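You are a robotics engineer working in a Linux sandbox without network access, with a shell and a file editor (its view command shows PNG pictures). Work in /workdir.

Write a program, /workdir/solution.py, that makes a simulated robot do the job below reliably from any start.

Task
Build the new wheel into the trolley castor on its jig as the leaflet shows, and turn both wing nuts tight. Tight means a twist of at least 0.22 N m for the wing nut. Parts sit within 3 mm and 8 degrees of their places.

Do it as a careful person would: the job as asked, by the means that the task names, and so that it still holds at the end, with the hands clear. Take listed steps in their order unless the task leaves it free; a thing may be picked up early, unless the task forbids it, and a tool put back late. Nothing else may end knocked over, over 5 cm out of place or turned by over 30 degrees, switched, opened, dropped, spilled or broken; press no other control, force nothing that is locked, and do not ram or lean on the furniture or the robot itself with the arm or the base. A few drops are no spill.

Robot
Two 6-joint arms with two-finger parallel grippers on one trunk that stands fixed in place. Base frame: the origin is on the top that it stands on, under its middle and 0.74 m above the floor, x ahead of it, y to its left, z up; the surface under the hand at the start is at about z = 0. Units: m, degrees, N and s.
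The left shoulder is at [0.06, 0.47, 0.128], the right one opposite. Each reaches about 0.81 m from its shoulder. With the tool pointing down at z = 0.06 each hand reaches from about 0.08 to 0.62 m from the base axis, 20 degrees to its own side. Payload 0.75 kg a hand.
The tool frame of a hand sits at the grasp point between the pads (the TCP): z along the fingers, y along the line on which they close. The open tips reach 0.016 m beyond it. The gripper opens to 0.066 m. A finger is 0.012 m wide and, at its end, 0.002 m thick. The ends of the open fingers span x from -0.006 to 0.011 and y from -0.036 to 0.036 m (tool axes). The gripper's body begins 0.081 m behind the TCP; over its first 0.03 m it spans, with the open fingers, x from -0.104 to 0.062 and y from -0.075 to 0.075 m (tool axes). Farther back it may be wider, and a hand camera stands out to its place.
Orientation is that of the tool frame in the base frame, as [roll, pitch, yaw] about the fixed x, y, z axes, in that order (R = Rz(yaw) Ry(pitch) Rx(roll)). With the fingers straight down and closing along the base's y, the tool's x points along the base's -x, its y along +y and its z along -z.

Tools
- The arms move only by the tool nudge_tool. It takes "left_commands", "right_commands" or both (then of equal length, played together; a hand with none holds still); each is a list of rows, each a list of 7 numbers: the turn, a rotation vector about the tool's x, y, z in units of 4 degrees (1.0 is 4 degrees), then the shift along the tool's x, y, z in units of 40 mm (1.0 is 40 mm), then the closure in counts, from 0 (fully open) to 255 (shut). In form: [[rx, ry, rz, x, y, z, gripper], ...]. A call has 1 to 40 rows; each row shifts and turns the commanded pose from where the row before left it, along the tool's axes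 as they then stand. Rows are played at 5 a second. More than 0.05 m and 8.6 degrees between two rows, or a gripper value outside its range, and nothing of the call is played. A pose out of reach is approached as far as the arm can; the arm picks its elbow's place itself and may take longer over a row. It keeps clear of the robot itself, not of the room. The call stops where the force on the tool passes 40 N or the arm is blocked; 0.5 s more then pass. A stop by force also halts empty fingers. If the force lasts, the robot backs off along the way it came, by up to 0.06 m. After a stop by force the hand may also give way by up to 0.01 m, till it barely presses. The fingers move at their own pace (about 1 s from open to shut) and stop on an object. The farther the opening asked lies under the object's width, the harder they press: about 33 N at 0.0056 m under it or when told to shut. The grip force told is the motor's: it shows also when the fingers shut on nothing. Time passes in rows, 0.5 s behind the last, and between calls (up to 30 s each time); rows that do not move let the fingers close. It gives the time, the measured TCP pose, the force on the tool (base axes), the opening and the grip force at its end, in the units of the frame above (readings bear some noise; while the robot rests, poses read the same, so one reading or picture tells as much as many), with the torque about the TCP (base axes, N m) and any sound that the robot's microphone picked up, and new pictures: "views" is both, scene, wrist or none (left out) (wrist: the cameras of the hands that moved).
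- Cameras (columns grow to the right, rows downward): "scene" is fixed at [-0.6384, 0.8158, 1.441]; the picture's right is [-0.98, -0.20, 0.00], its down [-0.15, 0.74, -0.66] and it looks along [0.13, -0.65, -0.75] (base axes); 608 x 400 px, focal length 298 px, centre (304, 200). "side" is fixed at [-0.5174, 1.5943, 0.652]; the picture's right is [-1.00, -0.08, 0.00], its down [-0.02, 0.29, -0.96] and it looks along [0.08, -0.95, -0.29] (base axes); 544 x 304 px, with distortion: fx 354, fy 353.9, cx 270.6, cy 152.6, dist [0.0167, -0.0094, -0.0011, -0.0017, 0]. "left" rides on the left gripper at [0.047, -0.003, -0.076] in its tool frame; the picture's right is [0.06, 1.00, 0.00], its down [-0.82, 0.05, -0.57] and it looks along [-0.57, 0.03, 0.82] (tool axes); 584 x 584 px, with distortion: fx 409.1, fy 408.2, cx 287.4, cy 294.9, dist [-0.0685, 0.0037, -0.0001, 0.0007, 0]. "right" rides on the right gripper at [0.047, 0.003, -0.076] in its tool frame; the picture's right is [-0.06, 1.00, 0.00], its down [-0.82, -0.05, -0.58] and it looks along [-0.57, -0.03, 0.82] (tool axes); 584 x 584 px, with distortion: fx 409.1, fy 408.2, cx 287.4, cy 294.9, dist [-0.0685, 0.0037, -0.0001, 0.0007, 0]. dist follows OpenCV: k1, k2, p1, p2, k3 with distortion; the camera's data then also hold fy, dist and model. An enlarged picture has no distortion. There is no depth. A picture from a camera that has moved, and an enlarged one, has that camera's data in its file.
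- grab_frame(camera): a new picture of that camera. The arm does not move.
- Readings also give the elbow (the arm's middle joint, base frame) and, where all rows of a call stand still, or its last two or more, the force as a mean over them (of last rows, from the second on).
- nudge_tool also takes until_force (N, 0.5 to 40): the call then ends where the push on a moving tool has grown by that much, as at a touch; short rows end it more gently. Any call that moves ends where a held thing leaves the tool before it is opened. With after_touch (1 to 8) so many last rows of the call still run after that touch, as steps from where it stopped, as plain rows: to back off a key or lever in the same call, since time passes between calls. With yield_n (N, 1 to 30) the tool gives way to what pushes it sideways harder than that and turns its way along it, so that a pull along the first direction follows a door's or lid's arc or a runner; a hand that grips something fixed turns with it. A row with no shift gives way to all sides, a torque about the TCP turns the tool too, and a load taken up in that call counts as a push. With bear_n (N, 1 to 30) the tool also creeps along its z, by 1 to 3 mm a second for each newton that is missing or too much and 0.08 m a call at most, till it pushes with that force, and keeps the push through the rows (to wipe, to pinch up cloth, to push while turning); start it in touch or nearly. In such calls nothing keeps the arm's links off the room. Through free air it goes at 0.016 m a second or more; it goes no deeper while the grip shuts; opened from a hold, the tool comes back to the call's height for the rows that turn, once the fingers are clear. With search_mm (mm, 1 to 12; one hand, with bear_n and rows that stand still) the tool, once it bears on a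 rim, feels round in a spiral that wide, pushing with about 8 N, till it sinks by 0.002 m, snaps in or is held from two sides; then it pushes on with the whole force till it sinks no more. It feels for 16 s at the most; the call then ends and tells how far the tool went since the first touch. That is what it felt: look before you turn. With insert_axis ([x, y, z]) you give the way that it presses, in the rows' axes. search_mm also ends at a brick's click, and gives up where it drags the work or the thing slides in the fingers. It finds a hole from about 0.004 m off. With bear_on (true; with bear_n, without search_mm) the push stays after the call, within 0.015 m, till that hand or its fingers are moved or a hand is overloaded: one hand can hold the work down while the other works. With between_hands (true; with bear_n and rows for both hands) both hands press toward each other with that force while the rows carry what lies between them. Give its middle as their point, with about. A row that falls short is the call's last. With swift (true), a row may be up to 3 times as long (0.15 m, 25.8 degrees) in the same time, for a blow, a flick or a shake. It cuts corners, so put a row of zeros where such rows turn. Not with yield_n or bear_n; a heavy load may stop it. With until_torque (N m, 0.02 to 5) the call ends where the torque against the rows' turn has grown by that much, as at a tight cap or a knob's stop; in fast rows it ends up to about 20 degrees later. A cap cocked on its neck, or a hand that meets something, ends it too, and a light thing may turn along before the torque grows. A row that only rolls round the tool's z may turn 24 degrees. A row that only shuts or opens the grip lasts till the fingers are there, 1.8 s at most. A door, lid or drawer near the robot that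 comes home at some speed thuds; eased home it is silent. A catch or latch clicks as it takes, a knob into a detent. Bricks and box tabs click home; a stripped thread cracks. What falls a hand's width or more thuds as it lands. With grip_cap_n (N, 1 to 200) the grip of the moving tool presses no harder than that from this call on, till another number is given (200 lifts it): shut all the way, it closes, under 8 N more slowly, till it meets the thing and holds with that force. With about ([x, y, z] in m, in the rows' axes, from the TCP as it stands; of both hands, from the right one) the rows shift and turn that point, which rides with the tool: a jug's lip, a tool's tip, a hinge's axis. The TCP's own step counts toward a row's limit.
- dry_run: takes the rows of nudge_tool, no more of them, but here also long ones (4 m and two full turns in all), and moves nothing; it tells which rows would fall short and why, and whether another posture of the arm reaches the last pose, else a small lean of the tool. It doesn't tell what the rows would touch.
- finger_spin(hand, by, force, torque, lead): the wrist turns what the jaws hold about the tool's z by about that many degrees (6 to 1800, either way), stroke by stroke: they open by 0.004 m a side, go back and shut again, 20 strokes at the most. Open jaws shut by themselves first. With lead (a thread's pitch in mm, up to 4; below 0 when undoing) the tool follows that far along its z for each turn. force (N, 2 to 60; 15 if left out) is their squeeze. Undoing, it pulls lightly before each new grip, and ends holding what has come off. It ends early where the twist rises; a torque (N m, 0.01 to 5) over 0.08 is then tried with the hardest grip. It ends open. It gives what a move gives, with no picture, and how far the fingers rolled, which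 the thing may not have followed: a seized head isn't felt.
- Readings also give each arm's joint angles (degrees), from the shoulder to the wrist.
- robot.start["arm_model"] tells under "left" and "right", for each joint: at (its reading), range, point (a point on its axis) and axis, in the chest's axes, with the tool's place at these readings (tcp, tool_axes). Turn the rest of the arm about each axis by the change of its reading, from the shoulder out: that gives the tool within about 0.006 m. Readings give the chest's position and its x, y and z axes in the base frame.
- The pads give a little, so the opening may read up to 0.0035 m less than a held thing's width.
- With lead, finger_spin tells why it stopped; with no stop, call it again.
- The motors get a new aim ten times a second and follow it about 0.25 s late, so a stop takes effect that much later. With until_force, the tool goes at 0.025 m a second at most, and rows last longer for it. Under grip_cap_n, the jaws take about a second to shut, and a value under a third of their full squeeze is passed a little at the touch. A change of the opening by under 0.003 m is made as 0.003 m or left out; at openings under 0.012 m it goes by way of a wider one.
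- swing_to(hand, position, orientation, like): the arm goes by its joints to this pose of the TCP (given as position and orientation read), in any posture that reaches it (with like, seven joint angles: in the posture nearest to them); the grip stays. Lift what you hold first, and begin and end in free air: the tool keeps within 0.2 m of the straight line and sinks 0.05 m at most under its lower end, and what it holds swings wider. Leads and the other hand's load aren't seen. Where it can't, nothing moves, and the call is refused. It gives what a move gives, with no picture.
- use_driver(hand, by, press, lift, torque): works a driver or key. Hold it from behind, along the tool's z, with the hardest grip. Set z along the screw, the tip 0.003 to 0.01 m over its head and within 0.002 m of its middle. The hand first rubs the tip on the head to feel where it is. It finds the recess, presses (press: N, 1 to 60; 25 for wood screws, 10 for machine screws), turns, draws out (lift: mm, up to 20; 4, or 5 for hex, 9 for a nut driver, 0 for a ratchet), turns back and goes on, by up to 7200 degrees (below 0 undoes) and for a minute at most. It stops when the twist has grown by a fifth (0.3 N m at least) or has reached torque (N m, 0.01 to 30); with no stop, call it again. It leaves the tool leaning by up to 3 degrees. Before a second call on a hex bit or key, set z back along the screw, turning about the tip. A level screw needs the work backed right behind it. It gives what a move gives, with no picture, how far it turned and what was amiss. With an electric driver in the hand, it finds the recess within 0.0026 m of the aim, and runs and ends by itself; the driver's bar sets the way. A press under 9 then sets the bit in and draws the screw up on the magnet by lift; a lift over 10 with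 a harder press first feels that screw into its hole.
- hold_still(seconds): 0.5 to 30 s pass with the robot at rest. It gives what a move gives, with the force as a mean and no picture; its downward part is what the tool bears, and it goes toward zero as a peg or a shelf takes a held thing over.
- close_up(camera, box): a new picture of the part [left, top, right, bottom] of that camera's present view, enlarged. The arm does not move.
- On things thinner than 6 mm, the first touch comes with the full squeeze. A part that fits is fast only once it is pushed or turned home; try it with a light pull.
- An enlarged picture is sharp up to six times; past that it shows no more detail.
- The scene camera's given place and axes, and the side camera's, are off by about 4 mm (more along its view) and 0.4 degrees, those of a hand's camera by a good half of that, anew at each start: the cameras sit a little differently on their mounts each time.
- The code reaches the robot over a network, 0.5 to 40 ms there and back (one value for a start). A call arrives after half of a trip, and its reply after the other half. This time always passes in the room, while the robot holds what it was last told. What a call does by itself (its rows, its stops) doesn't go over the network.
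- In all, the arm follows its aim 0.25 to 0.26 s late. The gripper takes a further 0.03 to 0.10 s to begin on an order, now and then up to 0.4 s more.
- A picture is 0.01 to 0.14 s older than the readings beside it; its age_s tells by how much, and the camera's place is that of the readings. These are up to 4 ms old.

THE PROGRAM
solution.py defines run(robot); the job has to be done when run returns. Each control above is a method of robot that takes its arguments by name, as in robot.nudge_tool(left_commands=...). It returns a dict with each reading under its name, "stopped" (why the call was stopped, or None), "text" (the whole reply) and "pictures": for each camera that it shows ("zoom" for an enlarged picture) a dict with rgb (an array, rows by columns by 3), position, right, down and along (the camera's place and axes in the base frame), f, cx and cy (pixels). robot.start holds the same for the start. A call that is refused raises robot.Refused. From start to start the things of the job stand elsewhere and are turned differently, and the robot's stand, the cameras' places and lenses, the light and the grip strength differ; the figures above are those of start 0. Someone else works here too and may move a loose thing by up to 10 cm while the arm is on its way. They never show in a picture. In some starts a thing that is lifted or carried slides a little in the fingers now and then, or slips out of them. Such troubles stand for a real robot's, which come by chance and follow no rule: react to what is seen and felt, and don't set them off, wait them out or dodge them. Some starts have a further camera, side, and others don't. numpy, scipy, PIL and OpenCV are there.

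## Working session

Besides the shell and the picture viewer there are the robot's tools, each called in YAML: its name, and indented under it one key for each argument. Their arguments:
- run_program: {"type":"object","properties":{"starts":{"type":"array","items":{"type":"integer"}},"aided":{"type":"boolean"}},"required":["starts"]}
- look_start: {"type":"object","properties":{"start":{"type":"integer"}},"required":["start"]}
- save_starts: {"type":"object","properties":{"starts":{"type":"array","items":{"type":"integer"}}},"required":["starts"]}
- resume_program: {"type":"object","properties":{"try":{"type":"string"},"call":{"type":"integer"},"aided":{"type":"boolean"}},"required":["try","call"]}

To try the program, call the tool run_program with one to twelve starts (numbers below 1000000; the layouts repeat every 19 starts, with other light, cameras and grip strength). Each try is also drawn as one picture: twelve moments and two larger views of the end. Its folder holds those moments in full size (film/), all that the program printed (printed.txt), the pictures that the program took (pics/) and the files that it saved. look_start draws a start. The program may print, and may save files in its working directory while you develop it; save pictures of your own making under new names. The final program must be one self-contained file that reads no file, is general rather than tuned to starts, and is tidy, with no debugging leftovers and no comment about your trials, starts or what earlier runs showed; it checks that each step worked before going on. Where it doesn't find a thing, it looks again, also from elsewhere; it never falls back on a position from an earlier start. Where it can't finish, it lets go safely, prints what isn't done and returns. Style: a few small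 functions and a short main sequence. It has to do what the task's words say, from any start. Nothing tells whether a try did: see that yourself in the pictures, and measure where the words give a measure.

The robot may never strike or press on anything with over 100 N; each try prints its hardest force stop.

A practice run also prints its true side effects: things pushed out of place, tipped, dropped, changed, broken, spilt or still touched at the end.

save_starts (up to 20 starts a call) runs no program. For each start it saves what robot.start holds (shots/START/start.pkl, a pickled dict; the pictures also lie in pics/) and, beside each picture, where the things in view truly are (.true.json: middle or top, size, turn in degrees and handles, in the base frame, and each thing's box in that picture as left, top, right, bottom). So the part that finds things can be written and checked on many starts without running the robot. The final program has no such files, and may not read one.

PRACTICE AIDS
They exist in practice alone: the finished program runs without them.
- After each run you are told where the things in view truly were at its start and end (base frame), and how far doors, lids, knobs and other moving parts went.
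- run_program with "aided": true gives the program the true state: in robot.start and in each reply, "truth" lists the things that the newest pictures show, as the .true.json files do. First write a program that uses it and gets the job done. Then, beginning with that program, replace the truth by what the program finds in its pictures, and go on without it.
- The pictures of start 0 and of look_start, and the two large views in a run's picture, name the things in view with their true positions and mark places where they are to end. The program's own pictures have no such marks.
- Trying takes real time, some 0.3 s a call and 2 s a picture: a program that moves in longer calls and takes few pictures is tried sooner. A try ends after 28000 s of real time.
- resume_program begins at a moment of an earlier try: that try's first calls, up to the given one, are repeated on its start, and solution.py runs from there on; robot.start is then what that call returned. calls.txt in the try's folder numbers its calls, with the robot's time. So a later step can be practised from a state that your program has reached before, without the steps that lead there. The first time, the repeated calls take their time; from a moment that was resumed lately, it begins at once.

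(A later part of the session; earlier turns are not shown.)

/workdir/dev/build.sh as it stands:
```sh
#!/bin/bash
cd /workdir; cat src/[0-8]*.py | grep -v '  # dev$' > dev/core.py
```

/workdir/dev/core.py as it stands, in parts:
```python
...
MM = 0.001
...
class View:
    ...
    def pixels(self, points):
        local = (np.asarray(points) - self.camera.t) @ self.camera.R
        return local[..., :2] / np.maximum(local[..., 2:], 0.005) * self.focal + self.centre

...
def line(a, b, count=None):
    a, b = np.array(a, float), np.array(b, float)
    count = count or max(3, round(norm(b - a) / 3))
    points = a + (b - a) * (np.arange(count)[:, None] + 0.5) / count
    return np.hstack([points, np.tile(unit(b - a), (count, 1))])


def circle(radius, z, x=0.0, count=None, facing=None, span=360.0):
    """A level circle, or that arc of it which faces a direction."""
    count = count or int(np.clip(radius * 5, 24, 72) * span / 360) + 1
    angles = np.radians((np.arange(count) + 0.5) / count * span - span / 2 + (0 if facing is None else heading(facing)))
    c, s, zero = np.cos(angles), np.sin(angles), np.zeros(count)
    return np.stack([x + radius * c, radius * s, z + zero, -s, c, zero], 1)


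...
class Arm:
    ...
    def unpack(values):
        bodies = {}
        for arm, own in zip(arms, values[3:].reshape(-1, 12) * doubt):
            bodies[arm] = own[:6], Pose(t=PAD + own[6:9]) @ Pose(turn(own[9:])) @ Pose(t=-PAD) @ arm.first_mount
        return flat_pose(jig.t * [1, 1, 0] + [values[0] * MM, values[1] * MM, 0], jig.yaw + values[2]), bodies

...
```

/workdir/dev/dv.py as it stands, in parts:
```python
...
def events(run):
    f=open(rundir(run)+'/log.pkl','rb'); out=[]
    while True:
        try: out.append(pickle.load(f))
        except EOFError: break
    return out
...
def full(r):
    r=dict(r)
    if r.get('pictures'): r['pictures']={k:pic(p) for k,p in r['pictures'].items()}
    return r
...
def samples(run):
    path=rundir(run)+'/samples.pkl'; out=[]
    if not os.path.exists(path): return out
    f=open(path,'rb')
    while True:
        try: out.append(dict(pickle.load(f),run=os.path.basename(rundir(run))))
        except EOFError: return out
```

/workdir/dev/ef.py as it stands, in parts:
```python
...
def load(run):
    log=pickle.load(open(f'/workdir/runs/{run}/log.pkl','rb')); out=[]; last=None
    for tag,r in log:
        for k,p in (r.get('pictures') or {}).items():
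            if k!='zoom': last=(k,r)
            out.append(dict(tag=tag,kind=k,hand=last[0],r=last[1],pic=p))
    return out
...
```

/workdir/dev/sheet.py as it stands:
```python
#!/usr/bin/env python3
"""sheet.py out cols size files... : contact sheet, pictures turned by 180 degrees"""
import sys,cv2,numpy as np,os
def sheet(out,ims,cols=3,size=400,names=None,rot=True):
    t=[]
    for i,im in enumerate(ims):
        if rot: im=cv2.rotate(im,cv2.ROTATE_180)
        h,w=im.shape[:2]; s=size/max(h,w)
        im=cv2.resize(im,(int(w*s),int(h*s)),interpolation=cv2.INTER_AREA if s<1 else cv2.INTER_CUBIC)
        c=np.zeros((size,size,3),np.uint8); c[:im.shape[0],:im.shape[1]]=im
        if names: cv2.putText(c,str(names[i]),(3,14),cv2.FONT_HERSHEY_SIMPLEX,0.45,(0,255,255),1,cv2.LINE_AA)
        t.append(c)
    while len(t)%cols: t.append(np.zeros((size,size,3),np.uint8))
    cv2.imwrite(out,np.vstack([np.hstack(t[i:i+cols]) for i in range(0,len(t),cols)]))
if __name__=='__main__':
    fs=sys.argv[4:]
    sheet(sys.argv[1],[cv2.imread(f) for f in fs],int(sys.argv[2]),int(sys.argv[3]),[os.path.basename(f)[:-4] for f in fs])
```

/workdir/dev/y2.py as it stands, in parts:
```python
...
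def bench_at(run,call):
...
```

```bash
cd /workdir; cat exp/drop.py; cat dev/mkfull.sh dev/mk.sh dev/resume.sh; ls; ls runs 2>/dev/null | tail -5
```

```text
CHANCE = {GUARD: 0.3, BEARING: 0.35, SPACER: 0.35, WHEEL: 0.2, PLATE: 0.35, WASHER: 0.6, NUT: 0.7}
def run(robot):
    global thread, screw_down, empty_hands
    rng = np.random.default_rng(int(abs(sum(robot.start['left_position']) + 3 * robot.start['right_position'][0]) * 1e5))
    robot = Logged(robot)
    bench = Bench(robot)
    plain_thread, plain_empty, due = thread, empty_hands, [False]
    def dropping(bench, arm, kind, held, x, end):
        pose = placing(bench, arm, kind, held, x)
        if due[0] and pose:
            due[0] = False
            pose = sighting_pose(kind, pose)
            if rng.random() < 0.5:
                pose = lifted(arm, pose.moved(rng.uniform(0, 0.06) * unit((arm.tool.t - pose.t) * [1, 1, 0])), SAFE)
            travel(arm, pose)
            arm.grip(OPENING)
            t = robot.grab_frame(camera=arm.name).get('truth') or []
            note("DROP", kind=kind, where=[((bench.jig.inverse()(q['centre']) * 1e3).round().tolist(), q['tilt']) for q in t if kind.name in q['name'] and 'board' not in q['name']])
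            raise Trouble("dropped " + kind.name)
        plain_thread(bench, arm, kind, held, x, end)
    def limited(bench, kind):
        if bench.attempt > 4: raise Stuck("attempts")
        return plain_empty(bench, kind)
    thread, empty_hands = dropping, limited
    screw_down = lambda bench, arm, x, seat: bool(on_pin(bench, arm, NUT, x, seat))
    kind = GUARD
    try:
        bench.jig = get_bearings(bench.arms)
        for kind, x, seat in LEAFLET:
            note("=====", kind=kind); checkpoint(bench, step=len(bench.built))
            due[0] = rng.random() < CHANCE[kind]
            build_in(bench, kind, x, seat)
            bench.built.append((kind, Pose(t=(x * MM, 0, seat * MM))))
        print("all on")
    except (Trouble, Stuck, robot.Refused) as trouble:
        print(f"Stopped: {trouble}.")
    except Exception:
        _tb.print_exc(file=__import__('sys').stdout)
#!/bin/bash
# mkfull.sh : solution.py = sources + harness + main (with notes)
cd /workdir; dev/build.sh; cat src/[0-8]*.py dev/hook.py src/9*.py > solution.py; python3 -m py_compile solution.py
#!/bin/bash
# mk.sh experiment.py : solution.py = sources + harness + experiment
cd /workdir; dev/build.sh; cat src/[0-8]*.py dev/hook.py $1 > solution.py; python3 -m py_compile solution.py
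#!/bin/bash
# resume.sh RUNDIR CALL [last step] : solution.py goes on from that checkpoint
cd /workdir; dev/build.sh; cat src/[0-8]*.py dev/hook.py > solution.py
cat >> solution.py <<EOF


def run(robot):
    robot = Logged(robot)
    bench, extra = restore(robot, '/workdir/runs/$1/state_$2.pkl')
    try:
        for step in LEAFLET[len(bench.built):${3:-11}]:
            note("=====", kind=step[0]); checkpoint(bench, step=len(bench.built))
            build_in(bench, *step); bench.built.append((step[0], Pose(t=(step[1] * MM, 0, step[2] * MM))))
        checkpoint(bench, step=len(bench.built))
    except Exception:
        _tb.print_exc(file=__import__('sys').stdout)
    withdraw(bench, step[0])
EOF
python3 -m py_compile solution.py
__pycache__
dev
exp
pics
runs
shots
solution.py
src
start0
031_start76
031_start77
031_start78
031_start79
031_start80
```

```bash
cd /workdir && cat src/50_calib.py; cat dev/y2.py; cat dev/hook.py | head -120
```

```text
# ---------------------------------------------------------------- getting one's bearings

SAFE = 0.135        # the height of the tool on its ways


def hand_axes(yaw, pitch=0.0, roll=0.0):
    """Fingers down, with the camera looking toward `yaw`; a positive pitch makes it look steeper."""
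    return about(UP, yaw) @ about(Y, pitch) @ about(X, roll) @ DOWN


def viewpoint(arm, point, distance, axes, slant=23.0):
    """The tool's pose from which its camera sees a point at a distance, `slant` off the fingers' line."""
    return Pose(axes, point - axes @ (arm.mount.t + distance * about(Y, -slant)[:, 2]))


def outward(arm, point):
    return heading(point - arm.shoulder)


def lifted(arm, pose, height):
    """The pose at a height or above it, drawn in toward the shoulder as far as that takes."""
    inward = unit((arm.shoulder - pose.t) * [1, 1, 0])
    for step in range(0, 60, 4):
        above = pose.moved(UP * max(height - pose.t[2], 0) + inward * step * MM)
        if arm.posture(above) is not None:
            break
    return above


def go(arm, pose, pace=30 * MM):
    if not arm.glide(pose, pace):
        raise Trouble(f"the {arm.name} arm was {arm.reply['stopped']}")


def rise(arm, height, pace=30 * MM):
    """Lift the hand straight up. After pressing, the first move may only take the load off."""
    here = arm.tool
    for _ in range(3):
        if arm.tool.t[2] < height - 7 * MM:
            go(arm, lifted(arm, here, height), pace)


def stand_off(arm):
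    """Take the hand away from trunk and shoulder without turning the wrist."""
    place = np.array([0.2, arm.side * 0.2, max(arm.tool.t[2], SAFE)])
    go(arm, Pose(about(UP, outward(arm, place) - outward(arm, arm.tool.t)) @ arm.tool.R, place))


def travel(arm, pose):
    """Go to a pose over the top of everything, and round the robot where that is in the way."""
    way = arm.tool.step_to(pose)
    if norm(way[:2]) > 12 * MM or norm(way[3:]) > 0.2:
        rise(arm, SAFE)
        try:
            go(arm, lifted(arm, pose, SAFE))
        except InTheWay:
            stand_off(arm)
            go(arm, lifted(arm, pose, SAFE))
        if pose.t[2] >= SAFE:
            return
    go(arm, pose)


def park(arm):
    place = np.array([0.22, arm.side * 0.40, 0.19])
    travel(arm, Pose(hand_axes(0, 10), place))


def hide_built(view, jig, built):
    for kind, pose in built:
        view.hide(kind.hull(jig @ pose), 2 * MM)


def sight_jig(arm, guess=None, built=()):
    """The jig's pose as this arm's camera sees it now, or None."""
    view = arm.look()
    free, rough, best = view.free, jig_guess(view), None
    guesses = [guess] if guess else []
    if rough:
        yaws = [yaw for yaw in (rough.yaw, rough.yaw + 180) if not built or abs(wrap(yaw - guess.yaw)) < 90]
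        guesses += [flat_pose(rough.t, yaw) for yaw in yaws]
    for pose in guesses:
        view.free = free.copy()
        hide_built(view, pose, built)
        pose = fit_jig([view], pose)
        if pose.seen > (60 if built else 90) and pose.support > (best.support if best else 0.72):
            best = pose
        if best and best.support > 0.85:
            break
    return best


def adjust(arms, sightings, jig):
    """Fit the joints' offsets, the cameras' mounts and the jig's place to all sightings of the jig."""
    doubt = np.r_[np.radians([1.5, 1, 1, 4, 2, 3]), [0.25 * MM] * 3, np.radians([0.2] * 3)]

    def unpack(values):
        bodies = {}
        for arm, own in zip(arms, values[3:].reshape(-1, 12) * doubt):
            bodies[arm] = own[:6], Pose(t=PAD + own[6:9]) @ Pose(turn(own[9:])) @ Pose(t=-PAD) @ arm.first_mount
        return flat_pose(jig.t * [1, 1, 0] + [values[0] * MM, values[1] * MM, 0], jig.yaw + values[2]), bodies

    def misses(values):
        place, bodies = unpack(values)
        rows = [values[3:]]
        for arm, angles, seen, weight in sightings:
            offsets, mount = bodies[arm]
            rows.append(weight @ place.step_to(arm.chain(angles + offsets)[0] @ mount @ seen))
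        return np.concatenate(rows)

    values = least_squares(misses, np.zeros(3 + 12 * len(arms))).x
    jig, bodies = unpack(least_squares(misses, values, loss="soft_l1", f_scale=2).x)
    for arm in arms:
        arm.offsets, arm.mount = bodies[arm]
    return jig


def glimpse_jig(arm, y):
    """About where the jig stands, by a look at the table's middle; or None."""
    spot = np.array([0.24, arm.side * y, 0.02])
    travel(arm, lifted(arm, viewpoint(arm, spot, 0.30, hand_axes(outward(arm, spot)), 27), SAFE))
    return jig_guess(arm.look())


def gauging_poses(arm, jig):
    """Tool poses that show the jig with the joints at angles as unlike as may be."""
    spot = jig([0, 0, 0.02])
    inward = unit((arm.shoulder - spot) * [1, 1, 0])
    for yaw, pitch, roll in ((0, 0, 0), (-60, 5, 0), (0, 0, 15), (60, 5, 0), (130, 5, 0), (0, 0, -15), (0, -10, 0)):
        pose = viewpoint(arm, spot, 0.235, hand_axes(outward(arm, spot) - arm.side * yaw, pitch, roll))
        options = [pose.moved(inward * step) for step in (0, 0.03, 0.06, 0.09)]
        yield from [pose for pose in options if arm.posture(pose) is not None][:1]


def get_bearings(arms):
    """Find the jig, and learn from several views of it where each arm truly is."""
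    noise = np.diag(np.r_[[0.25 * MM] * 3, np.radians([0.08] * 3)] ** 2)
    sightings, jig = [], None

    def add_sighting(arm, standpoint):
        travel(arm, standpoint)
        pose = sight_jig(arm, jig)
        if pose is None:
            return jig
        spread = np.linalg.inv(pose.information + np.eye(6)) + noise
        weight = np.linalg.cholesky(np.linalg.inv(spread)).T
        sightings.append((arm, arm.angles, (arm.tool @ arm.mount).inverse() @ pose, weight))
        return adjust(arms, sightings, jig or pose)

    for arm in arms:
        park(arm)
        if not arm.find_mount():
            travel(arm, arm.tool.moved([0.08, 0, 0]))
            arm.find_mount()
        arm.first_mount = arm.mount
    for y, arm in product((0.0, 0.14), arms):
        if sum(sighting[0] is arm for sighting in sightings) < 2:
            place = jig or glimpse_jig(arm, y)
            for standpoint in gauging_poses(arm, place) if place else ():
                jig = add_sighting(arm, standpoint)
            park(arm)
    if jig is None:
        raise Trouble("the jig was not found")
    note("bearings", seen=[s[0].name[0] for s in sightings])  # dev
    return jig


"""offline: state of a run at a call -> bench"""
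from rp import *
def bench_at(run,call):
    ev=events(run); calls=[e for e in ev if e[0]=='call']
    ck=max(int(os.path.basename(p)[6:-4]) for p in glob.glob(rundir(run)+'/state_*.pkl') if int(os.path.basename(p)[6:-4])<=call)
    st=pickle.load(open(rundir(run)+f'/state_{ck}.pkl','rb'))
    class R: start=full(st['start'])
    b=Bench(R); b.jig=Pose(*st['jig']); b.built=[(KINDS[n],Pose(R_,t)) for n,R_,t in st['built']]
    now=[e[2] for e in calls[:call] if 'left_position' in e[2]][-1]
    for arm,a in zip(b.arms,st['arms']):
        arm.offsets,arm.lag,arm.closure,arm.neutral,arm.mount=a['offsets'],a['lag'],a['closure'],a['neutral'],Pose(*a['mount']); arm.read(now)
    R.grab_frame=staticmethod(lambda camera: full(calls[call-1][2]))
    return b,calls
if __name__=='__main__':
    b,calls=bench_at('23:6',900)
    for n,e in enumerate(calls):
        if n>895 and e[1][0]=='grab_frame' and n<1100:
            b,_=bench_at('23:6',n+1); arm=[a for a in b.arms if a.name==e[1][1]['camera']][0]
            p=sight_jig(arm,b.jig,b.built); print(n+1,arm.name,arm.tool.t.round(2),p and ((p.t*1e3).round(1),round(p.yaw,1),round(p.support,2),p.seen),round(b.jig.yaw,1))
    for run,call in (('23:9',600),('23:10',730)):
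        b,_=bench_at(run,call); done=0
        for s in samples(run):
            if s['tag']=='inspect' and s['kind']=='wing nut' and done<2:
                v=unpack(s['view']); part=recognise(v,NUT,s['point'],18*MM,closely=True)
                print(run,s['note'],part and (round(merit(part),2),round(part.tilt)),end=' ')
                if part and merit(part)>0.62 and part.tilt>45:
                    done+=1; held,ready=choose_grip(b,b.arms[1],v,NUT,part,STUD); pose=part@held.inverse()
                    print('lean',180-pose.tilt,'inhand',180-held.tilt,np.degrees(b.arms[1].posture(pose)).round(),end='')
                print()
# ---- development harness (not part of the final program)
import pickle as _pickle, traceback as _tb, time as _time
_LOG = {'f': None, 'n': 0, 'calls': 0}
def _dump(x):
    if _LOG['f'] is not None:
        _pickle.dump(x, _LOG['f']); _LOG['f'].flush()
def mark(tag, **data):
    _dump(('mark', tag, data))
def _strip(reply):
    r = dict(reply)
    if r.get('pictures'):
        ps = {}
        for k, p in r['pictures'].items():
            p = dict(p); p['png'] = cv2.imencode('.png', p.pop('rgb'), [cv2.IMWRITE_PNG_COMPRESSION, 1])[1]; ps[k] = p
        r['pictures'] = ps
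    return r
class Logged:
    def __init__(self, robot):
        _NOTE['robot'] = self; self._r = robot; self.start = robot.start; self.Refused = robot.Refused; self.last = robot.start
        self.truth = robot.start.get('truth')
        if type(robot).__name__ != 'Replay':
            _LOG['f'] = open('log.pkl', 'wb')
        _dump(('start', None, _strip(robot.start)))
    def __getattr__(self, name):
        def call(**kw):
            try:
                reply = getattr(self._r, name)(**kw)
            except self.Refused as e:
                _dump(('refused', (name, kw), str(e))); raise
            _LOG['calls'] += 1
            _dump(("call", (name, kw), _strip(reply))); self.last = reply if "t" in reply else self.last
            if reply.get('truth'): self.truth = reply['truth']
            return reply
        return call
_NOTE = {'n': 0, 'robot': None, 'save': True}
def note(tag, view=None, kind=None, outline=None, pose=None, **data):
    words = []
    for k, v in data.items():
        if isinstance(v, np.ndarray) and v.shape == (6,) and k != 'angles':
            v = np.r_[v[:3] * 1e3, np.degrees(v[3:])].round(2).tolist()
        elif isinstance(v, np.ndarray):
            v = (v * (1e3 if np.abs(v).max() < 0.5 and k not in ('force', 'torque') else 1)).round(2).tolist()
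        elif isinstance(v, float):
            v = round(v * (1e3 if abs(v) < 0.1 and k not in ('support', 'torque', 'force') else 1), 2)
        words.append(f'{k}={v}')
    if pose is not None:
        words.append(f'at={(pose.t * 1e3).round(1).tolist()} tilt={pose.tilt:.1f} sup={getattr(pose, "support", 0):.2f}/{getattr(pose, "seen", 0)}')
    name = ''
    if view is not None and _NOTE['save']:
        _NOTE['n'] += 1; name = f'n{_NOTE["n"]:03d}_{tag}.jpg'
        im = np.clip(view.rgb[..., ::-1], 0, 255).astype(np.uint8).copy()
        im[cv2.morphologyEx(view.free, cv2.MORPH_GRADIENT, np.ones((2, 2))) > 0] = (255, 0, 255)
        outline = outline or (kind and kind.outline)
        if outline and pose is not None:
            e = outline(pose.inverse()(view.camera.t) / MM) * MM
            for q in view.pixels(pose(e[:, :3])):
                if np.all(np.abs(q) < 3000): cv2.circle(im, tuple(int(round(x * 16)) for x in q), 20, (0, 255, 0), -1, cv2.LINE_AA, 4)
        cv2.imwrite(name, im)
    r = _NOTE['robot']
    with open('notes.txt', 'a') as f:
        print(f'[{_LOG["calls"]} {r.last["t"] if r else 0:.0f}s {_time.time() - _T0:.0f}] {tag}', kind.name if kind else '', name[:4], *words, file=f)

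_T0 = _time.time()
def checkpoint(bench, **extra):
    """Save the program's state so that a resumed try can go on from this call."""
    state = dict(jig=(bench.jig.R, bench.jig.t), built=[(k.name, p.R, p.t) for k, p in bench.built],
                 busy=bench.busy and bench.busy.name, extra=extra, calls=_LOG['calls'],
                 arms=[dict(offsets=a.offsets, lag=a.lag, closure=a.closure, neutral=a.neutral, mount=(a.mount.R, a.mount.t)) for a in bench.arms],
                 start=_strip(bench.robot.start))
    _pickle.dump(state, open(f'state_{_LOG["calls"]}.pkl', 'wb')); note('checkpoint', **{k: v for k, v in extra.items() if isinstance(v, int)})
def restore(robot, path):
    state = _pickle.load(open(path, 'rb')); now = robot.start; start = state['start']
    for p in start['pictures'].values(): p['rgb'] = cv2.imdecode(p['png'], cv2.IMREAD_COLOR)
    robot.start = start; bench = Bench(robot); bench.jig = Pose(*state['jig']); _LOG['calls'] = state['calls']
    _dump(('origin', None, _strip(start)))
    if 't' not in now: now = robot.hold_still(seconds=0.5)
    robot.last = now
    kinds = {k.name: k for k in (GUARD, BEARING, SPACER, WHEEL, PLATE, WASHER, NUT)}
    bench.built = [(kinds[n], Pose(R, t)) for n, R, t in state['built']]
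    for arm, a in zip(bench.arms, state['arms']):
        arm.offsets, arm.lag, arm.closure, arm.neutral, arm.mount = a['offsets'], a['lag'], a['closure'], a['neutral'], Pose(*a['mount'])
        arm.read(now)
        if arm.name == state['busy']: bench.busy = arm
    return bench, state['extra']

def sample(tag, view, kind, **data):
    """Keep the input of a perception step, for tests without the robot."""
    if _LOG['f'] is None: return
    logs = np.log(view.rgb[::50, ::50] + 6)
    neutral = (float(np.mean(logs[..., 0] - logs[..., 2] - view.warmth[::50, ::50])), float(np.mean(logs[..., 1] - (logs[..., 0] + logs[..., 2]) / 2 - view.green[::50, ::50])))
    packed = dict(rgb=cv2.imencode('.png', np.clip(view.rgb, 0, 255).round().astype(np.uint8))[1], free=cv2.imencode('.png', view.free)[1],
                  cam=(view.camera.R, view.camera.t), focal=view.focal, centre=view.centre, neutral=neutral)
    data = {k: (v.R, v.t) if isinstance(v, Pose) else v for k, v in data.items()}
    with open('samples.pkl', 'ab') as f:
        _pickle.dump(dict(tag=tag, view=packed, kind=kind and kind.name, note=_NOTE['n'] + 1, **data), f)
```

```bash
cd /workdir && ls shots | head -30; ls shots/0 shots/0/pics; python3 - <<'E'
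import json,glob
for s in range(19):
    fs=sorted(glob.glob(f'shots/{s}/pics/*scene.true.json'))
    t=json.load(open(fs[0]))
    if s==0: print(json.dumps(t)[:1500])
    break
E
```

```text
0
1
10
11
12
13
14
15
16
17
18
2
3
4
5
6
7
8
9
shots/0:
pics
start.pkl

shots/0/pics:
000_left.json
000_left.png
000_left.true.json
000_right.json
000_right.png
000_right.true.json
000_scene.json
000_scene.png
000_scene.true.json
000_side.json
000_side.png
000_side.true.json
{"time_s": 0.0, "things": [{"name": "castor fork", "centre": [0.273, 0.055, 0.041], "size": [0.22, 0.1, 0.082], "yaw": 137.0, "tilt": 0, "foot_top_z": [0.0, 0.082], "box": [161, 227, 191, 263]}, {"name": "thread guard", "centre": [0.235, 0.331, 0.019], "size": [0.058, 0.058, 0.006], "yaw": 88.0, "tilt": 0, "foot_top_z": [0.016, 0.022], "box": [152, 284, 161, 294]}, {"name": "thread guard", "centre": [0.233, 0.241, 0.019], "size": [0.058, 0.058, 0.006], "yaw": 88.0, "tilt": 0, "foot_top_z": [0.016, 0.022], "box": [159, 269, 170, 279]}, {"name": "ball bearing", "centre": [0.326, 0.348, 0.02], "size": [0.022, 0.021, 0.007], "yaw": 88.0, "tilt": 0, "foot_top_z": [0.016, 0.023]}, {"name": "ball bearing", "centre": [0.322, 0.218, 0.02], "size": [0.022, 0.021, 0.007], "yaw": 88.0, "tilt": 0, "foot_top_z": [0.016, 0.023]}, {"name": "brass spacer", "centre": [0.383, 0.388, 0.007], "size": [0.014, 0.013, 0.012], "yaw": -61.0, "tilt": 90, "foot_top_z": [-0.002, 0.015]}, {"name": "new trolley wheel", "centre": [0.321, -0.183, 0.027], "size": [0.096, 0.096, 0.026], "yaw": 91.0, "tilt": 0, "foot_top_z": [0.014, 0.04], "box": [177, 202, 194, 216]}, {"name": "fork side plate", "centre": [0.318, -0.303, 0.026], "size": [0.101, 0.036, 0.012], "yaw": 1.0, "tilt": 0, "foot_top_z": [0.02, 0.032], "box": [187, 193, 203, 199]}, {"name":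 "hub parts board", "centre": [0.279, 0.285, 0.01], "size": [0.19, 0.17, 0.02], "yaw": -92.0, "tilt": 0, "foot_top_z": [0.0, 0.02], "box": [128, 262, 177, 299]}, {"n
```

```bash
cd /workdir && python3 - <<'E'
import json,glob,numpy as np,cv2
from collections import defaultdict
P=defaultdict(list)
im=np.full((900,1500,3),255,np.uint8)
def px(x,y): return (int(750-y*1000),int(750-x*1000))
col={'thread guard':(0,0,255),'ball bearing':(200,0,0),'brass spacer':(0,170,220),'new trolley wheel':(0,0,0),'fork side plate':(120,120,120)}
for s in range(19):
    seen={}
    for f in glob.glob(f'shots/{s}/pics/*.true.json'):
        for t in json.load(open(f))['things']:
            seen[(t['name'],tuple(t['centre']))]=t
    for (n,c),t in seen.items():
        P[n].append(c+tuple(t['size'])+(t['yaw'],))
        if 'leaflet' in n or 'card' in n:
            b=cv2.boxPoints(((c[0],c[1]),(t['size'][0],t['size'][1]),t['yaw']))
            cv2.polylines(im,[np.array([px(*p) for p in b])],True,(0,160,0))
        elif 'board' not in n and 'castor' not in n:
            cv2.circle(im,px(*c[:2]),3,col.get(n,(255,0,255) if 'nut' in n else (255,200,0)),-1)
for n,v in P.items():
    v=np.array(v); print(n,len(v),v.min(0).round(3),v.max(0).round(3))
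for y in (-.47,.47): cv2.circle(im,px(.06,y),555,(200,200,200)); cv2.circle(im,px(.06,y),50,(200,200,200))
for x in np.arange(0,.71,.1): cv2.line(im,px(x,-.7),px(x,.7),(230,230,230))
cv2.imwrite('pics/a.png',im)
E
```

```text
castor fork 19 [ 1.52e-01 -8.50e-02  4.10e-02  2.20e-01  1.00e-01  8.20e-02 -1.77e+02] [2.83e-01 1.56e-01 4.10e-02 2.20e-01 1.00e-01 8.20e-02 1.37e+02]
thread guard 38 [1.63e-01 1.61e-01 1.90e-02 5.80e-02 5.80e-02 6.00e-03 8.40e+01] [2.83e-01 3.70e-01 1.90e-02 5.80e-02 5.80e-02 6.00e-03 1.00e+02]
ball bearing 33 [2.61e-01 1.45e-01 2.00e-02 2.20e-02 2.10e-02 7.00e-03 8.40e+01] [3.75e-01 3.92e-01 2.00e-02 2.20e-02 2.10e-02 7.00e-03 1.00e+02]
brass spacer 17 [ 2.45e-01  1.78e-01  7.00e-03  1.40e-02  1.30e-02  1.20e-02 -1.79e+02] [3.83e-01 4.30e-01 1.40e-02 1.40e-02 1.30e-02 1.20e-02 1.34e+02]
new trolley wheel 19 [ 2.18e-01 -2.45e-01  2.50e-02  9.60e-02  9.60e-02  2.60e-02 -1.57e+02] [ 3.21e-01 -1.38e-01  2.70e-02  9.60e-02  9.60e-02  2.60e-02  1.26e+02]
fork side plate 19 [ 0.216 -0.365  0.026  0.101  0.036  0.012 -6.   ] [ 0.335 -0.258  0.026  0.101  0.036  0.012  6.   ]
hub parts board 19 [ 2.12e-01  2.08e-01  1.00e-02  1.90e-01  1.70e-01  2.00e-02 -9.60e+01] [ 3.23e-01  3.26e-01  1.00e-02  1.90e-01  1.70e-01  2.00e-02 -8.00e+01]
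castor leaflet 19 [ 4.53e-01 -2.90e-02  1.33e-01  4.20e-01  1.93e-01  2.65e-01 -9.80e+01] [  0.519   0.173   0.133   0.42    0.193   0.265 -83.   ]
wheel board 19 [ 1.97e-01 -3.00e-01  1.00e-02  2.40e-01  1.80e-01  2.00e-02 -9.60e+01] [ 3.05e-01 -1.93e-01  1.00e-02  2.40e-01  1.80e-01  2.00e-02 -8.40e+01]
wing nut 14 [ 4.40e-02 -3.56e-01  1.00e-02  3.80e-02  1.70e-02  2.00e-02 -1.75e+02] [ 1.98e-01 -1.18e-01  1.80e-02  3.80e-02  1.70e-02  2.00e-02  1.54e+02]
flat washer 11 [ 1.42e-01 -2.38e-01  1.70e-02  2.20e-02  2.10e-02  2.00e-03  8.50e+01] [ 2.43e-01 -1.00e-01  1.70e-02  2.20e-02  2.10e-02  2.00e-03  9.40e+01]
shelf divider 1 [ 2.72e-01  1.82e-01 -2.14e-01  8.40e-02  3.00e-03  5.60e-02 -9.30e+01] [ 2.72e-01  1.82e-01 -2.14e-01  8.40e-02  3.00e-03  5.60e-02 -9.30e+01]
```

View /workdir/pics/a.png

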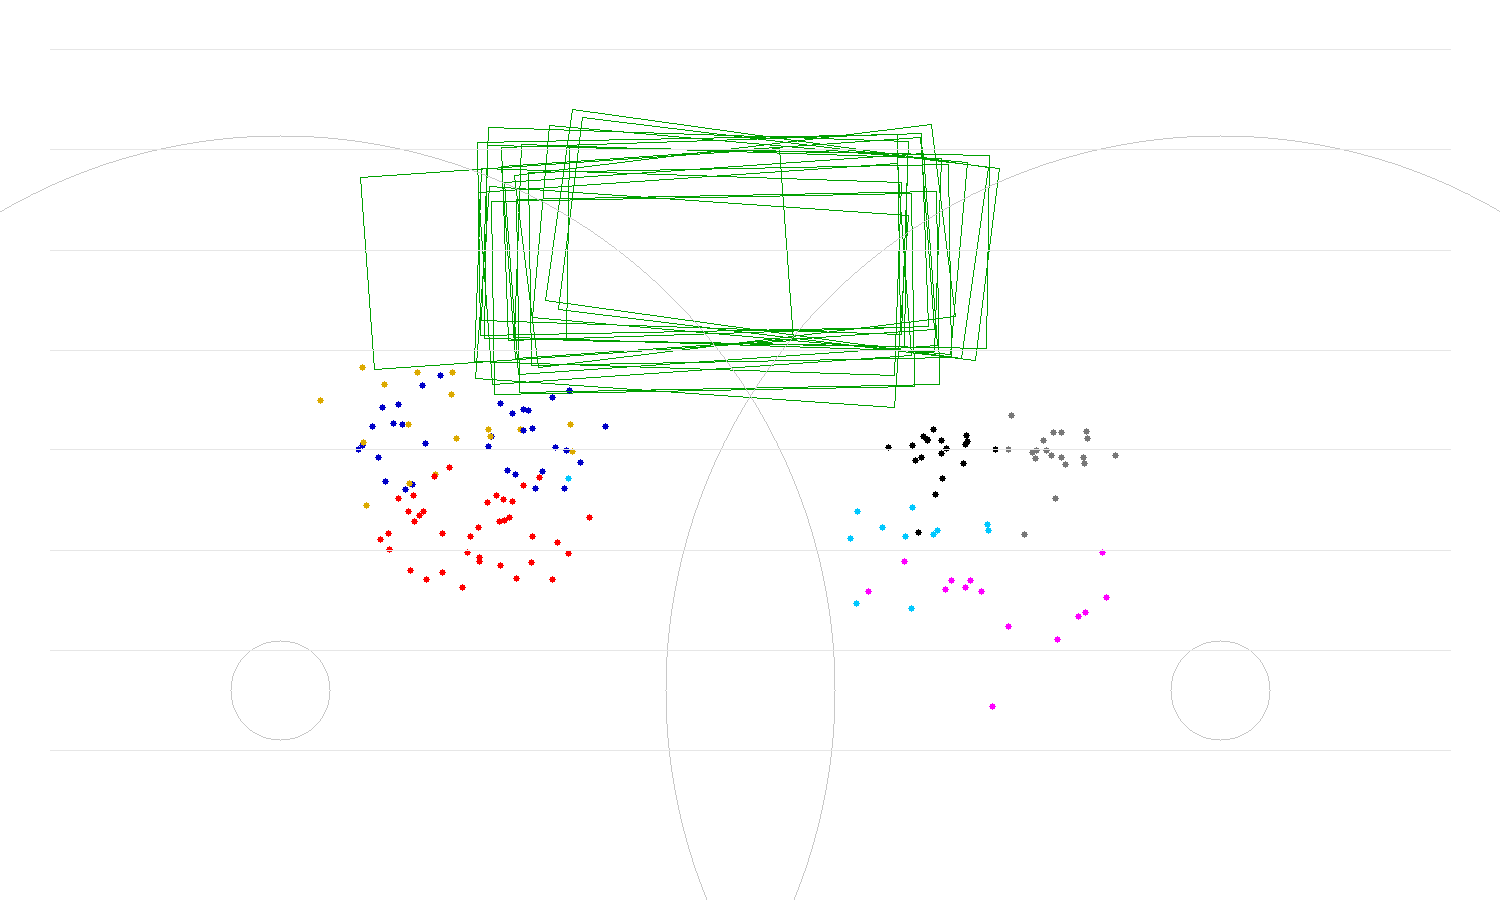

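```bash
cd /workdir && cat dev/ed.py dev/rp.py dev/nt.sh dev/ns.sh; grep -h "TROUBLE" runs/0{24,27,29,30}_*/notes.txt | sed 's/.*why=//; s/ at=.*//' | sort | uniq -c | sort -rn; grep -n "survey\|=====\|inspect\|TROUBLE" runs/031_start73/notes.txt | sed -n 1,60p | cut -c1-170
```

```text
def rep(path, old, new):
    p='/workdir/src/'+path; s=open(p).read()
    assert s.count(old)==1, (path, s.count(old), old[:60])
    open(p,'w').write(s.replace(old,new))
def fn(path, name, new):
    """replace a top-level function"""
    import re
    p='/workdir/src/'+path; s=open(p).read()
    a=s.index(f'\ndef {name}(')+1; b=s.find('\n\n\n',a); b=len(s.rstrip()) if b<0 else b
    open(p,'w').write(s[:a]+new.strip('\n')+s[b:])
"""Replay a run with its own solution.py and keep the inputs of the perception steps: cases(run)."""
from dv import *
import core, types
def pack(view): return dict(rgb=cv2.imencode('.png',np.clip(view.rgb,0,255).round().astype(np.uint8))[1],free=cv2.imencode('.png',view.free)[1],cam=(view.camera.R,view.camera.t),focal=view.focal,centre=view.centre,
    neutral=(float(np.mean(np.log(view.rgb[...,0]+6)-np.log(view.rgb[...,2]+6)-view.warmth)),float(np.mean(np.log(view.rgb[...,1]+6)-(np.log(view.rgb[...,0]+6)+np.log(view.rgb[...,2]+6))/2-view.green))))
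def unpack(d):
    rgb=cv2.imdecode(d['rgb'],1); blur=cv2.GaussianBlur
    cv2.GaussianBlur=lambda im,*a:im
    try: v=View(dict(rgb=rgb,f=d['focal'][0],fy=d['focal'][1],cx=d['centre'][0],cy=d['centre'][1]),Pose(*d['cam']),d['neutral'])
    finally: cv2.GaussianBlur=blur
    v.free=cv2.imdecode(d['free'],0); return v
KINDS={k.name:k for k in (GUARD,BEARING,SPACER,WHEEL,PLATE,WASHER,NUT)}
def cases(run):
    path=rundir(run)+'/cases.pkl'
    if os.path.exists(path): return pickle.load(open(path,'rb'))
    m=types.ModuleType('sol'); exec(open(rundir(run)+'/solution.py').read(),m.__dict__); out=[]
    m.note=lambda *a,**k:None; m.checkpoint=lambda *a,**k:None
    fu,rc=m.follow_up,m.recognise
    def follow_up(view,kind,pose,*a,**k):
        out.append(dict(tag='follow',view=pack(view),kind=kind.name,pose=(pose.R,pose.t),run=run)); return fu(view,kind,pose,*a,**k)
    def recognise(view,kind,point,half):
        if view.focal[0]>450: out.append(dict(tag='inspect',view=pack(view),kind=kind.name,point=point,run=run))
        return rc(view,kind,point,half)
    m.follow_up,m.recognise=follow_up,recognise
    import io,contextlib
    with contextlib.redirect_stdout(io.StringIO()):
        try: m.run(Replay(run))
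        except EOFError as e: pass
    pickle.dump(out,open(path,'wb')); return out
if __name__=='__main__':
    for r in sys.argv[1:]: print(r,[(c['tag'],c['kind'][:5]) for c in cases(r)])
#!/bin/bash
# nt.sh rundir from to [exclude regex]: notes between two call numbers
awk -v a=${2:-0} -v b=${3:-99999} '{n=substr($1,2)+0} n>=a && n<=b' /workdir/runs/$1/notes.txt | grep -v -E "\] (${4:-settle|press|checkpoint|centre|again|opened|tighten|survey})" | sed -E 's/^\[([0-9]+) ([0-9]+s) [0-9]+\]/\1/; s/, /,/g; s/ +/ /g; s/thread guard/guard/; s/brass spacer/spacer/; s/wing nut/nut/; s/side plate/plate/' | cut -c1-135
#!/bin/bash
# ns.sh rundir cols size patterns... : contact sheet of note pictures
d=$1; c=$2; s=$3; shift 3; fs=""; for p in "$@"; do fs="$fs $(ls /workdir/runs/$d/$p*.jpg)"; done
python3 /workdir/dev/sheet.py /workdir/pics/a.png $c $s $fs
     18 no washer was found
     15 the pin was not seen
     13 the washer is no longer where it was
     10 the wing nut is out of reach
     10 the pin is out of reach with the washer held like this
     10 no wing nut was found
      6 the wing nut did not come up in the fingers
      6 the left arm would meet the robot
      5 the right arm would meet the robot
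      3 the washer did not come up in the fingers
      2 the wing nut is no longer where it was
      2 the wing nut could not be got into the right grip
      2 the bearing did not go onto its pin
      2 the bearing did not come up in the fingers
      1 the thread guard is no longer where it was
      1 the side plate did not come up in the fingers
      1 the right arm was stopped in row 3 (right hand): the held thing left the tool; the commanded pose is now the measured one
      1 the right arm was stopped in row 28 (right hand): the held thing left the tool; the commanded pose is now the measured one
      1 the right arm was stopped in row 2 (right hand): the held thing left the tool; the commanded pose is now the measured one
      1 the brass spacer did not come up in the fingers
2:[36 82s 157] ===== thread guard 
4:[38 84s 162] survey  n001 spot=[270.0, 260.0, 0.0]
6:[41 87s 167] inspect thread guard n002 at=[239.8, 243.2, 16.8] tilt=0.2 sup=0.87/122
39:[78 122s 241] ===== bearing 
42:[82 130s 256] inspect bearing n007 at=[330.5, 353.7, 17.1] tilt=0.1 sup=1.00/80
57:[102 161s 312] TROUBLE   why=dropped bearing at=[241.69, 28.64, 130.87]
61:[115 188s 357] survey  n010 spot=[241.69, 28.64, 0.0]
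64:[123 210s 397] survey  n013 spot=[278.06, 60.46, 10.0]
66:[126 215s 405] inspect bearing n014 at=[330.0, 223.5, 16.1] tilt=0.1 sup=1.00/80
123:[192 284s 594] ===== brass spacer 
125:[195 289s 603] survey  n019 spot=[270.0, 260.0, 0.0]
127:[198 294s 612] inspect brass spacer n020 at=[398.4, 302.9, 1.9] tilt=87.9 sup=0.94/46
129:[201 301s 623] survey  n021 spot=[120.0, 180.0, 0.0]
132:[204 311s 640] TROUBLE   why=the brass spacer is no longer where it was at=[397.03, 298.33, 35.54]
134:[208 318s 651] inspect brass spacer n023
136:[212 325s 661] inspect brass spacer n024
137:[215 329s 668] survey  n025 spot=[397.03, 298.33, 0.0]
138:[217 331s 673] survey  n026 spot=[308.06, 410.46, 10.0]
139:[219 334s 676] survey  n027 spot=[248.06, 280.46, 10.0]
140:[221 336s 681] survey  n028 spot=[318.06, 170.46, 10.0]
141:[223 338s 685] survey  n029 spot=[278.06, 60.46, 10.0]
144:[231 362s 728] survey  n032 spot=[118.06, 330.46, 10.0]
145:[233 367s 738] survey  n033 spot=[0.28, 0.56, 0.01]
146:[235 372s 748] survey  n034 spot=[128.06, 170.46, 10.0]
147:[237 374s 753] survey  n035 spot=[148.06, 50.46, 10.0]
148:[239 377s 760] survey  n036 spot=[28.06, 240.46, 10.0]
149:[242 387s 777] survey  n037 spot=[148.06, -9.54, 10.0]
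150:[244 390s 783] survey  n038 spot=[318.06, -129.54, 10.0]
151:[246 392s 789] survey  n039 spot=[128.06, -129.54, 10.0]
152:[248 394s 793] survey  n040 spot=[248.06, -239.54, 10.0]
153:[250 398s 799] survey  n041 spot=[28.06, -199.54, 10.0]
154:[252 400s 803] survey  n042 spot=[118.06, -289.54, 10.0]
155:[254 403s 808] survey  n043 spot=[308.06, -369.54, 10.0]
156:[256 405s 813] survey  n044 spot=[0.28, -0.52, 0.01]
157:[256 405s 813] TROUBLE   why=no brass spacer was found at=[0.27, -0.52, 0.21]
158:[258 406s 815] survey  n045 spot=[0.27, -0.52, 0.0]
159:[260 407s 817] survey  n046 spot=[0.3, -0.57, 0.01]
160:[262 410s 822] survey  n047 spot=[332.09, -419.93, 10.0]
161:[264 413s 828] survey  n048 spot=[142.09, -339.93, 10.0]
162:[266 415s 833] survey  n049 spot=[272.09, -289.93, 10.0]
165:[274 441s 880] survey  n052 spot=[52.09, -249.93, 10.0]
166:[276 444s 887] survey  n053 spot=[342.09, -179.93, 10.0]
167:[278 447s 893] survey  n054 spot=[152.09, -179.93, 10.0]
168:[280 450s 899] survey  n055 spot=[302.09, -69.93, 10.0]
169:[282 452s 904] survey  n056 spot=[172.09, -59.93, 10.0]
170:[284 454s 909] survey  n057 spot=[172.09, 0.07, 10.0]
171:[287 463s 925] survey  n058 spot=[342.09, 120.07, 10.0]
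172:[289 466s 931] survey  n059 spot=[152.09, 120.07, 10.0]
173:[291 468s 935] survey  n060 spot=[52.09, 190.07, 10.0]
174:[293 470s 942] survey  n061 spot=[272.09, 230.07, 10.0]
175:[295 472s 946] survey  n062 spot=[142.09, 280.07, 10.0]
176:[297 475s 952] survey  n063 spot=[332.09, 360.07, 10.0]
177:[299 478s 956] survey  n064 spot=[0.3, 0.51, 0.01]
178:[299 478s 956] TROUBLE   why=no brass spacer was found at=[0.29, 0.51, 0.22]
179:[301 478s 958] survey  n065 spot=[0.29, 0.51, 0.0]
180:[303 480s 962] survey  n066 spot=[0.32, 0.56, 0.01]
181:[305 482s 967] survey  n067 spot=[348.88, 413.31, 10.0]
182:[307 485s 972] survey  n068 spot=[158.88, 333.31, 10.0]
183:[309 487s 977] survey  n069 spot=[288.88, 283.31, 10.0]
186:[317 514s 1030] survey  n072 spot=[358.88, 173.31, 10.0]
```

```bash
cd /workdir && python3 dev/sheet.py pics/a.png 3 520 runs/031_start73/n025* runs/031_start73/n026* runs/031_start73/n011* $(ls runs/031_start70/*strays* | tail -2) $(ls runs/031_start71/*strays* | tail -1)
```

```text
(no output)
```

View /workdir/pics/a.png

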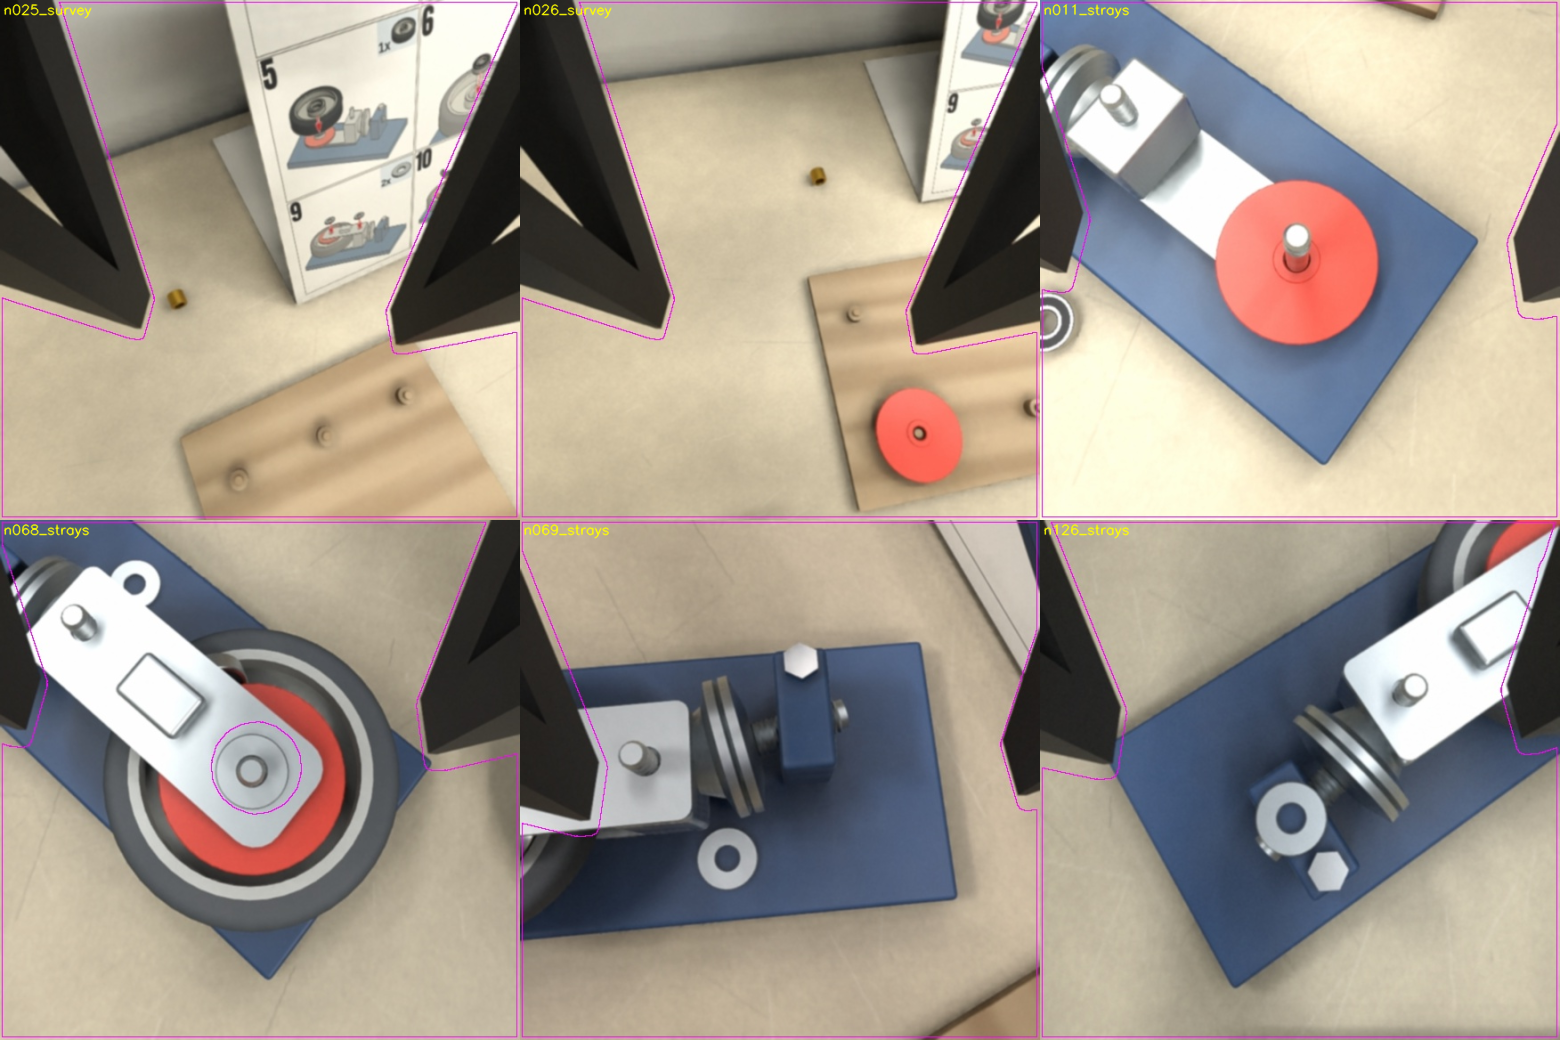

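```bash
cd /workdir && dev/build.sh; grep -h "DROP" runs/031_start7[01]/notes.txt | cut -c1-200; cd dev && cat > z2.py <<'E'
from y2 import *
ims=[]
for run in ('31:70','31:71','31:80','31:69'):
    ss=[s for s in samples(run) if s['tag']=='strays']
    ncall=len([e for e in events(run) if e[0]=='call'])
    b,_=bench_at(run,ncall-2)
    for s in ss[1::2][-2:]:
        v=unpack(s['view']); im=np.clip(v.rgb[...,::-1],0,255).astype(np.uint8).copy()
        for x0,x1,y0,y1,z in [(27,40,-20,20,43),(27,40,-3,3,63),(49,64,-12,26,55),(0,22,-18,18,62)]:
            q=v.pixels(b.jig(np.array([(x0,y0,z),(x1,y0,z),(x1,y1,z),(x0,y1,z)])*MM))
            cv2.polylines(im,[q.round().astype(np.int32)],True,(0,255,0))
        ims.append(im[100:480,100:480])
while len(ims)%4: ims.append(ims[0]*0)
cv2.imwrite('../pics/a.png',np.vstack([np.hstack(ims[i:i+4]) for i in range(0,len(ims),4)]))
E
python3 z2.py
```

```text
[60 144s 289] DROP thread guard  where=[([-24.0, -76.0, 9.0], 15), ([-93.0, 198.0, 19.0], 0)]
[359 528s 1116] DROP bearing  where=[([-27.0, -11.0, 56.0], 116), ([-55.0, 2.0, 34.0], 1)]
[477 668s 1446] DROP washer  where=[]
[569 802s 1769] DROP washer  where=[([33.0, -26.0, 15.0], 0)]
[91 142s 282] DROP bearing  where=[([-234.0, -255.0, 20.0], 0), ([-25.0, 26.0, 22.0], 32)]
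[263 366s 759] DROP brass spacer  where=[([-30.0, 3.0, 35.0], 92)]
[386 548s 1139] DROP wheel  where=[([-56.0, -2.0, 43.0], 2)]
[491 684s 1530] DROP thread guard  where=[([-19.0, 7.0, 62.0], 7), ([-55.0, -2.0, 27.0], 0)]
[636 902s 2005] DROP washer  where=[([-3.0, -7.0, 72.0], 30), ([-56.0, -2.0, 66.0], 1)]
```

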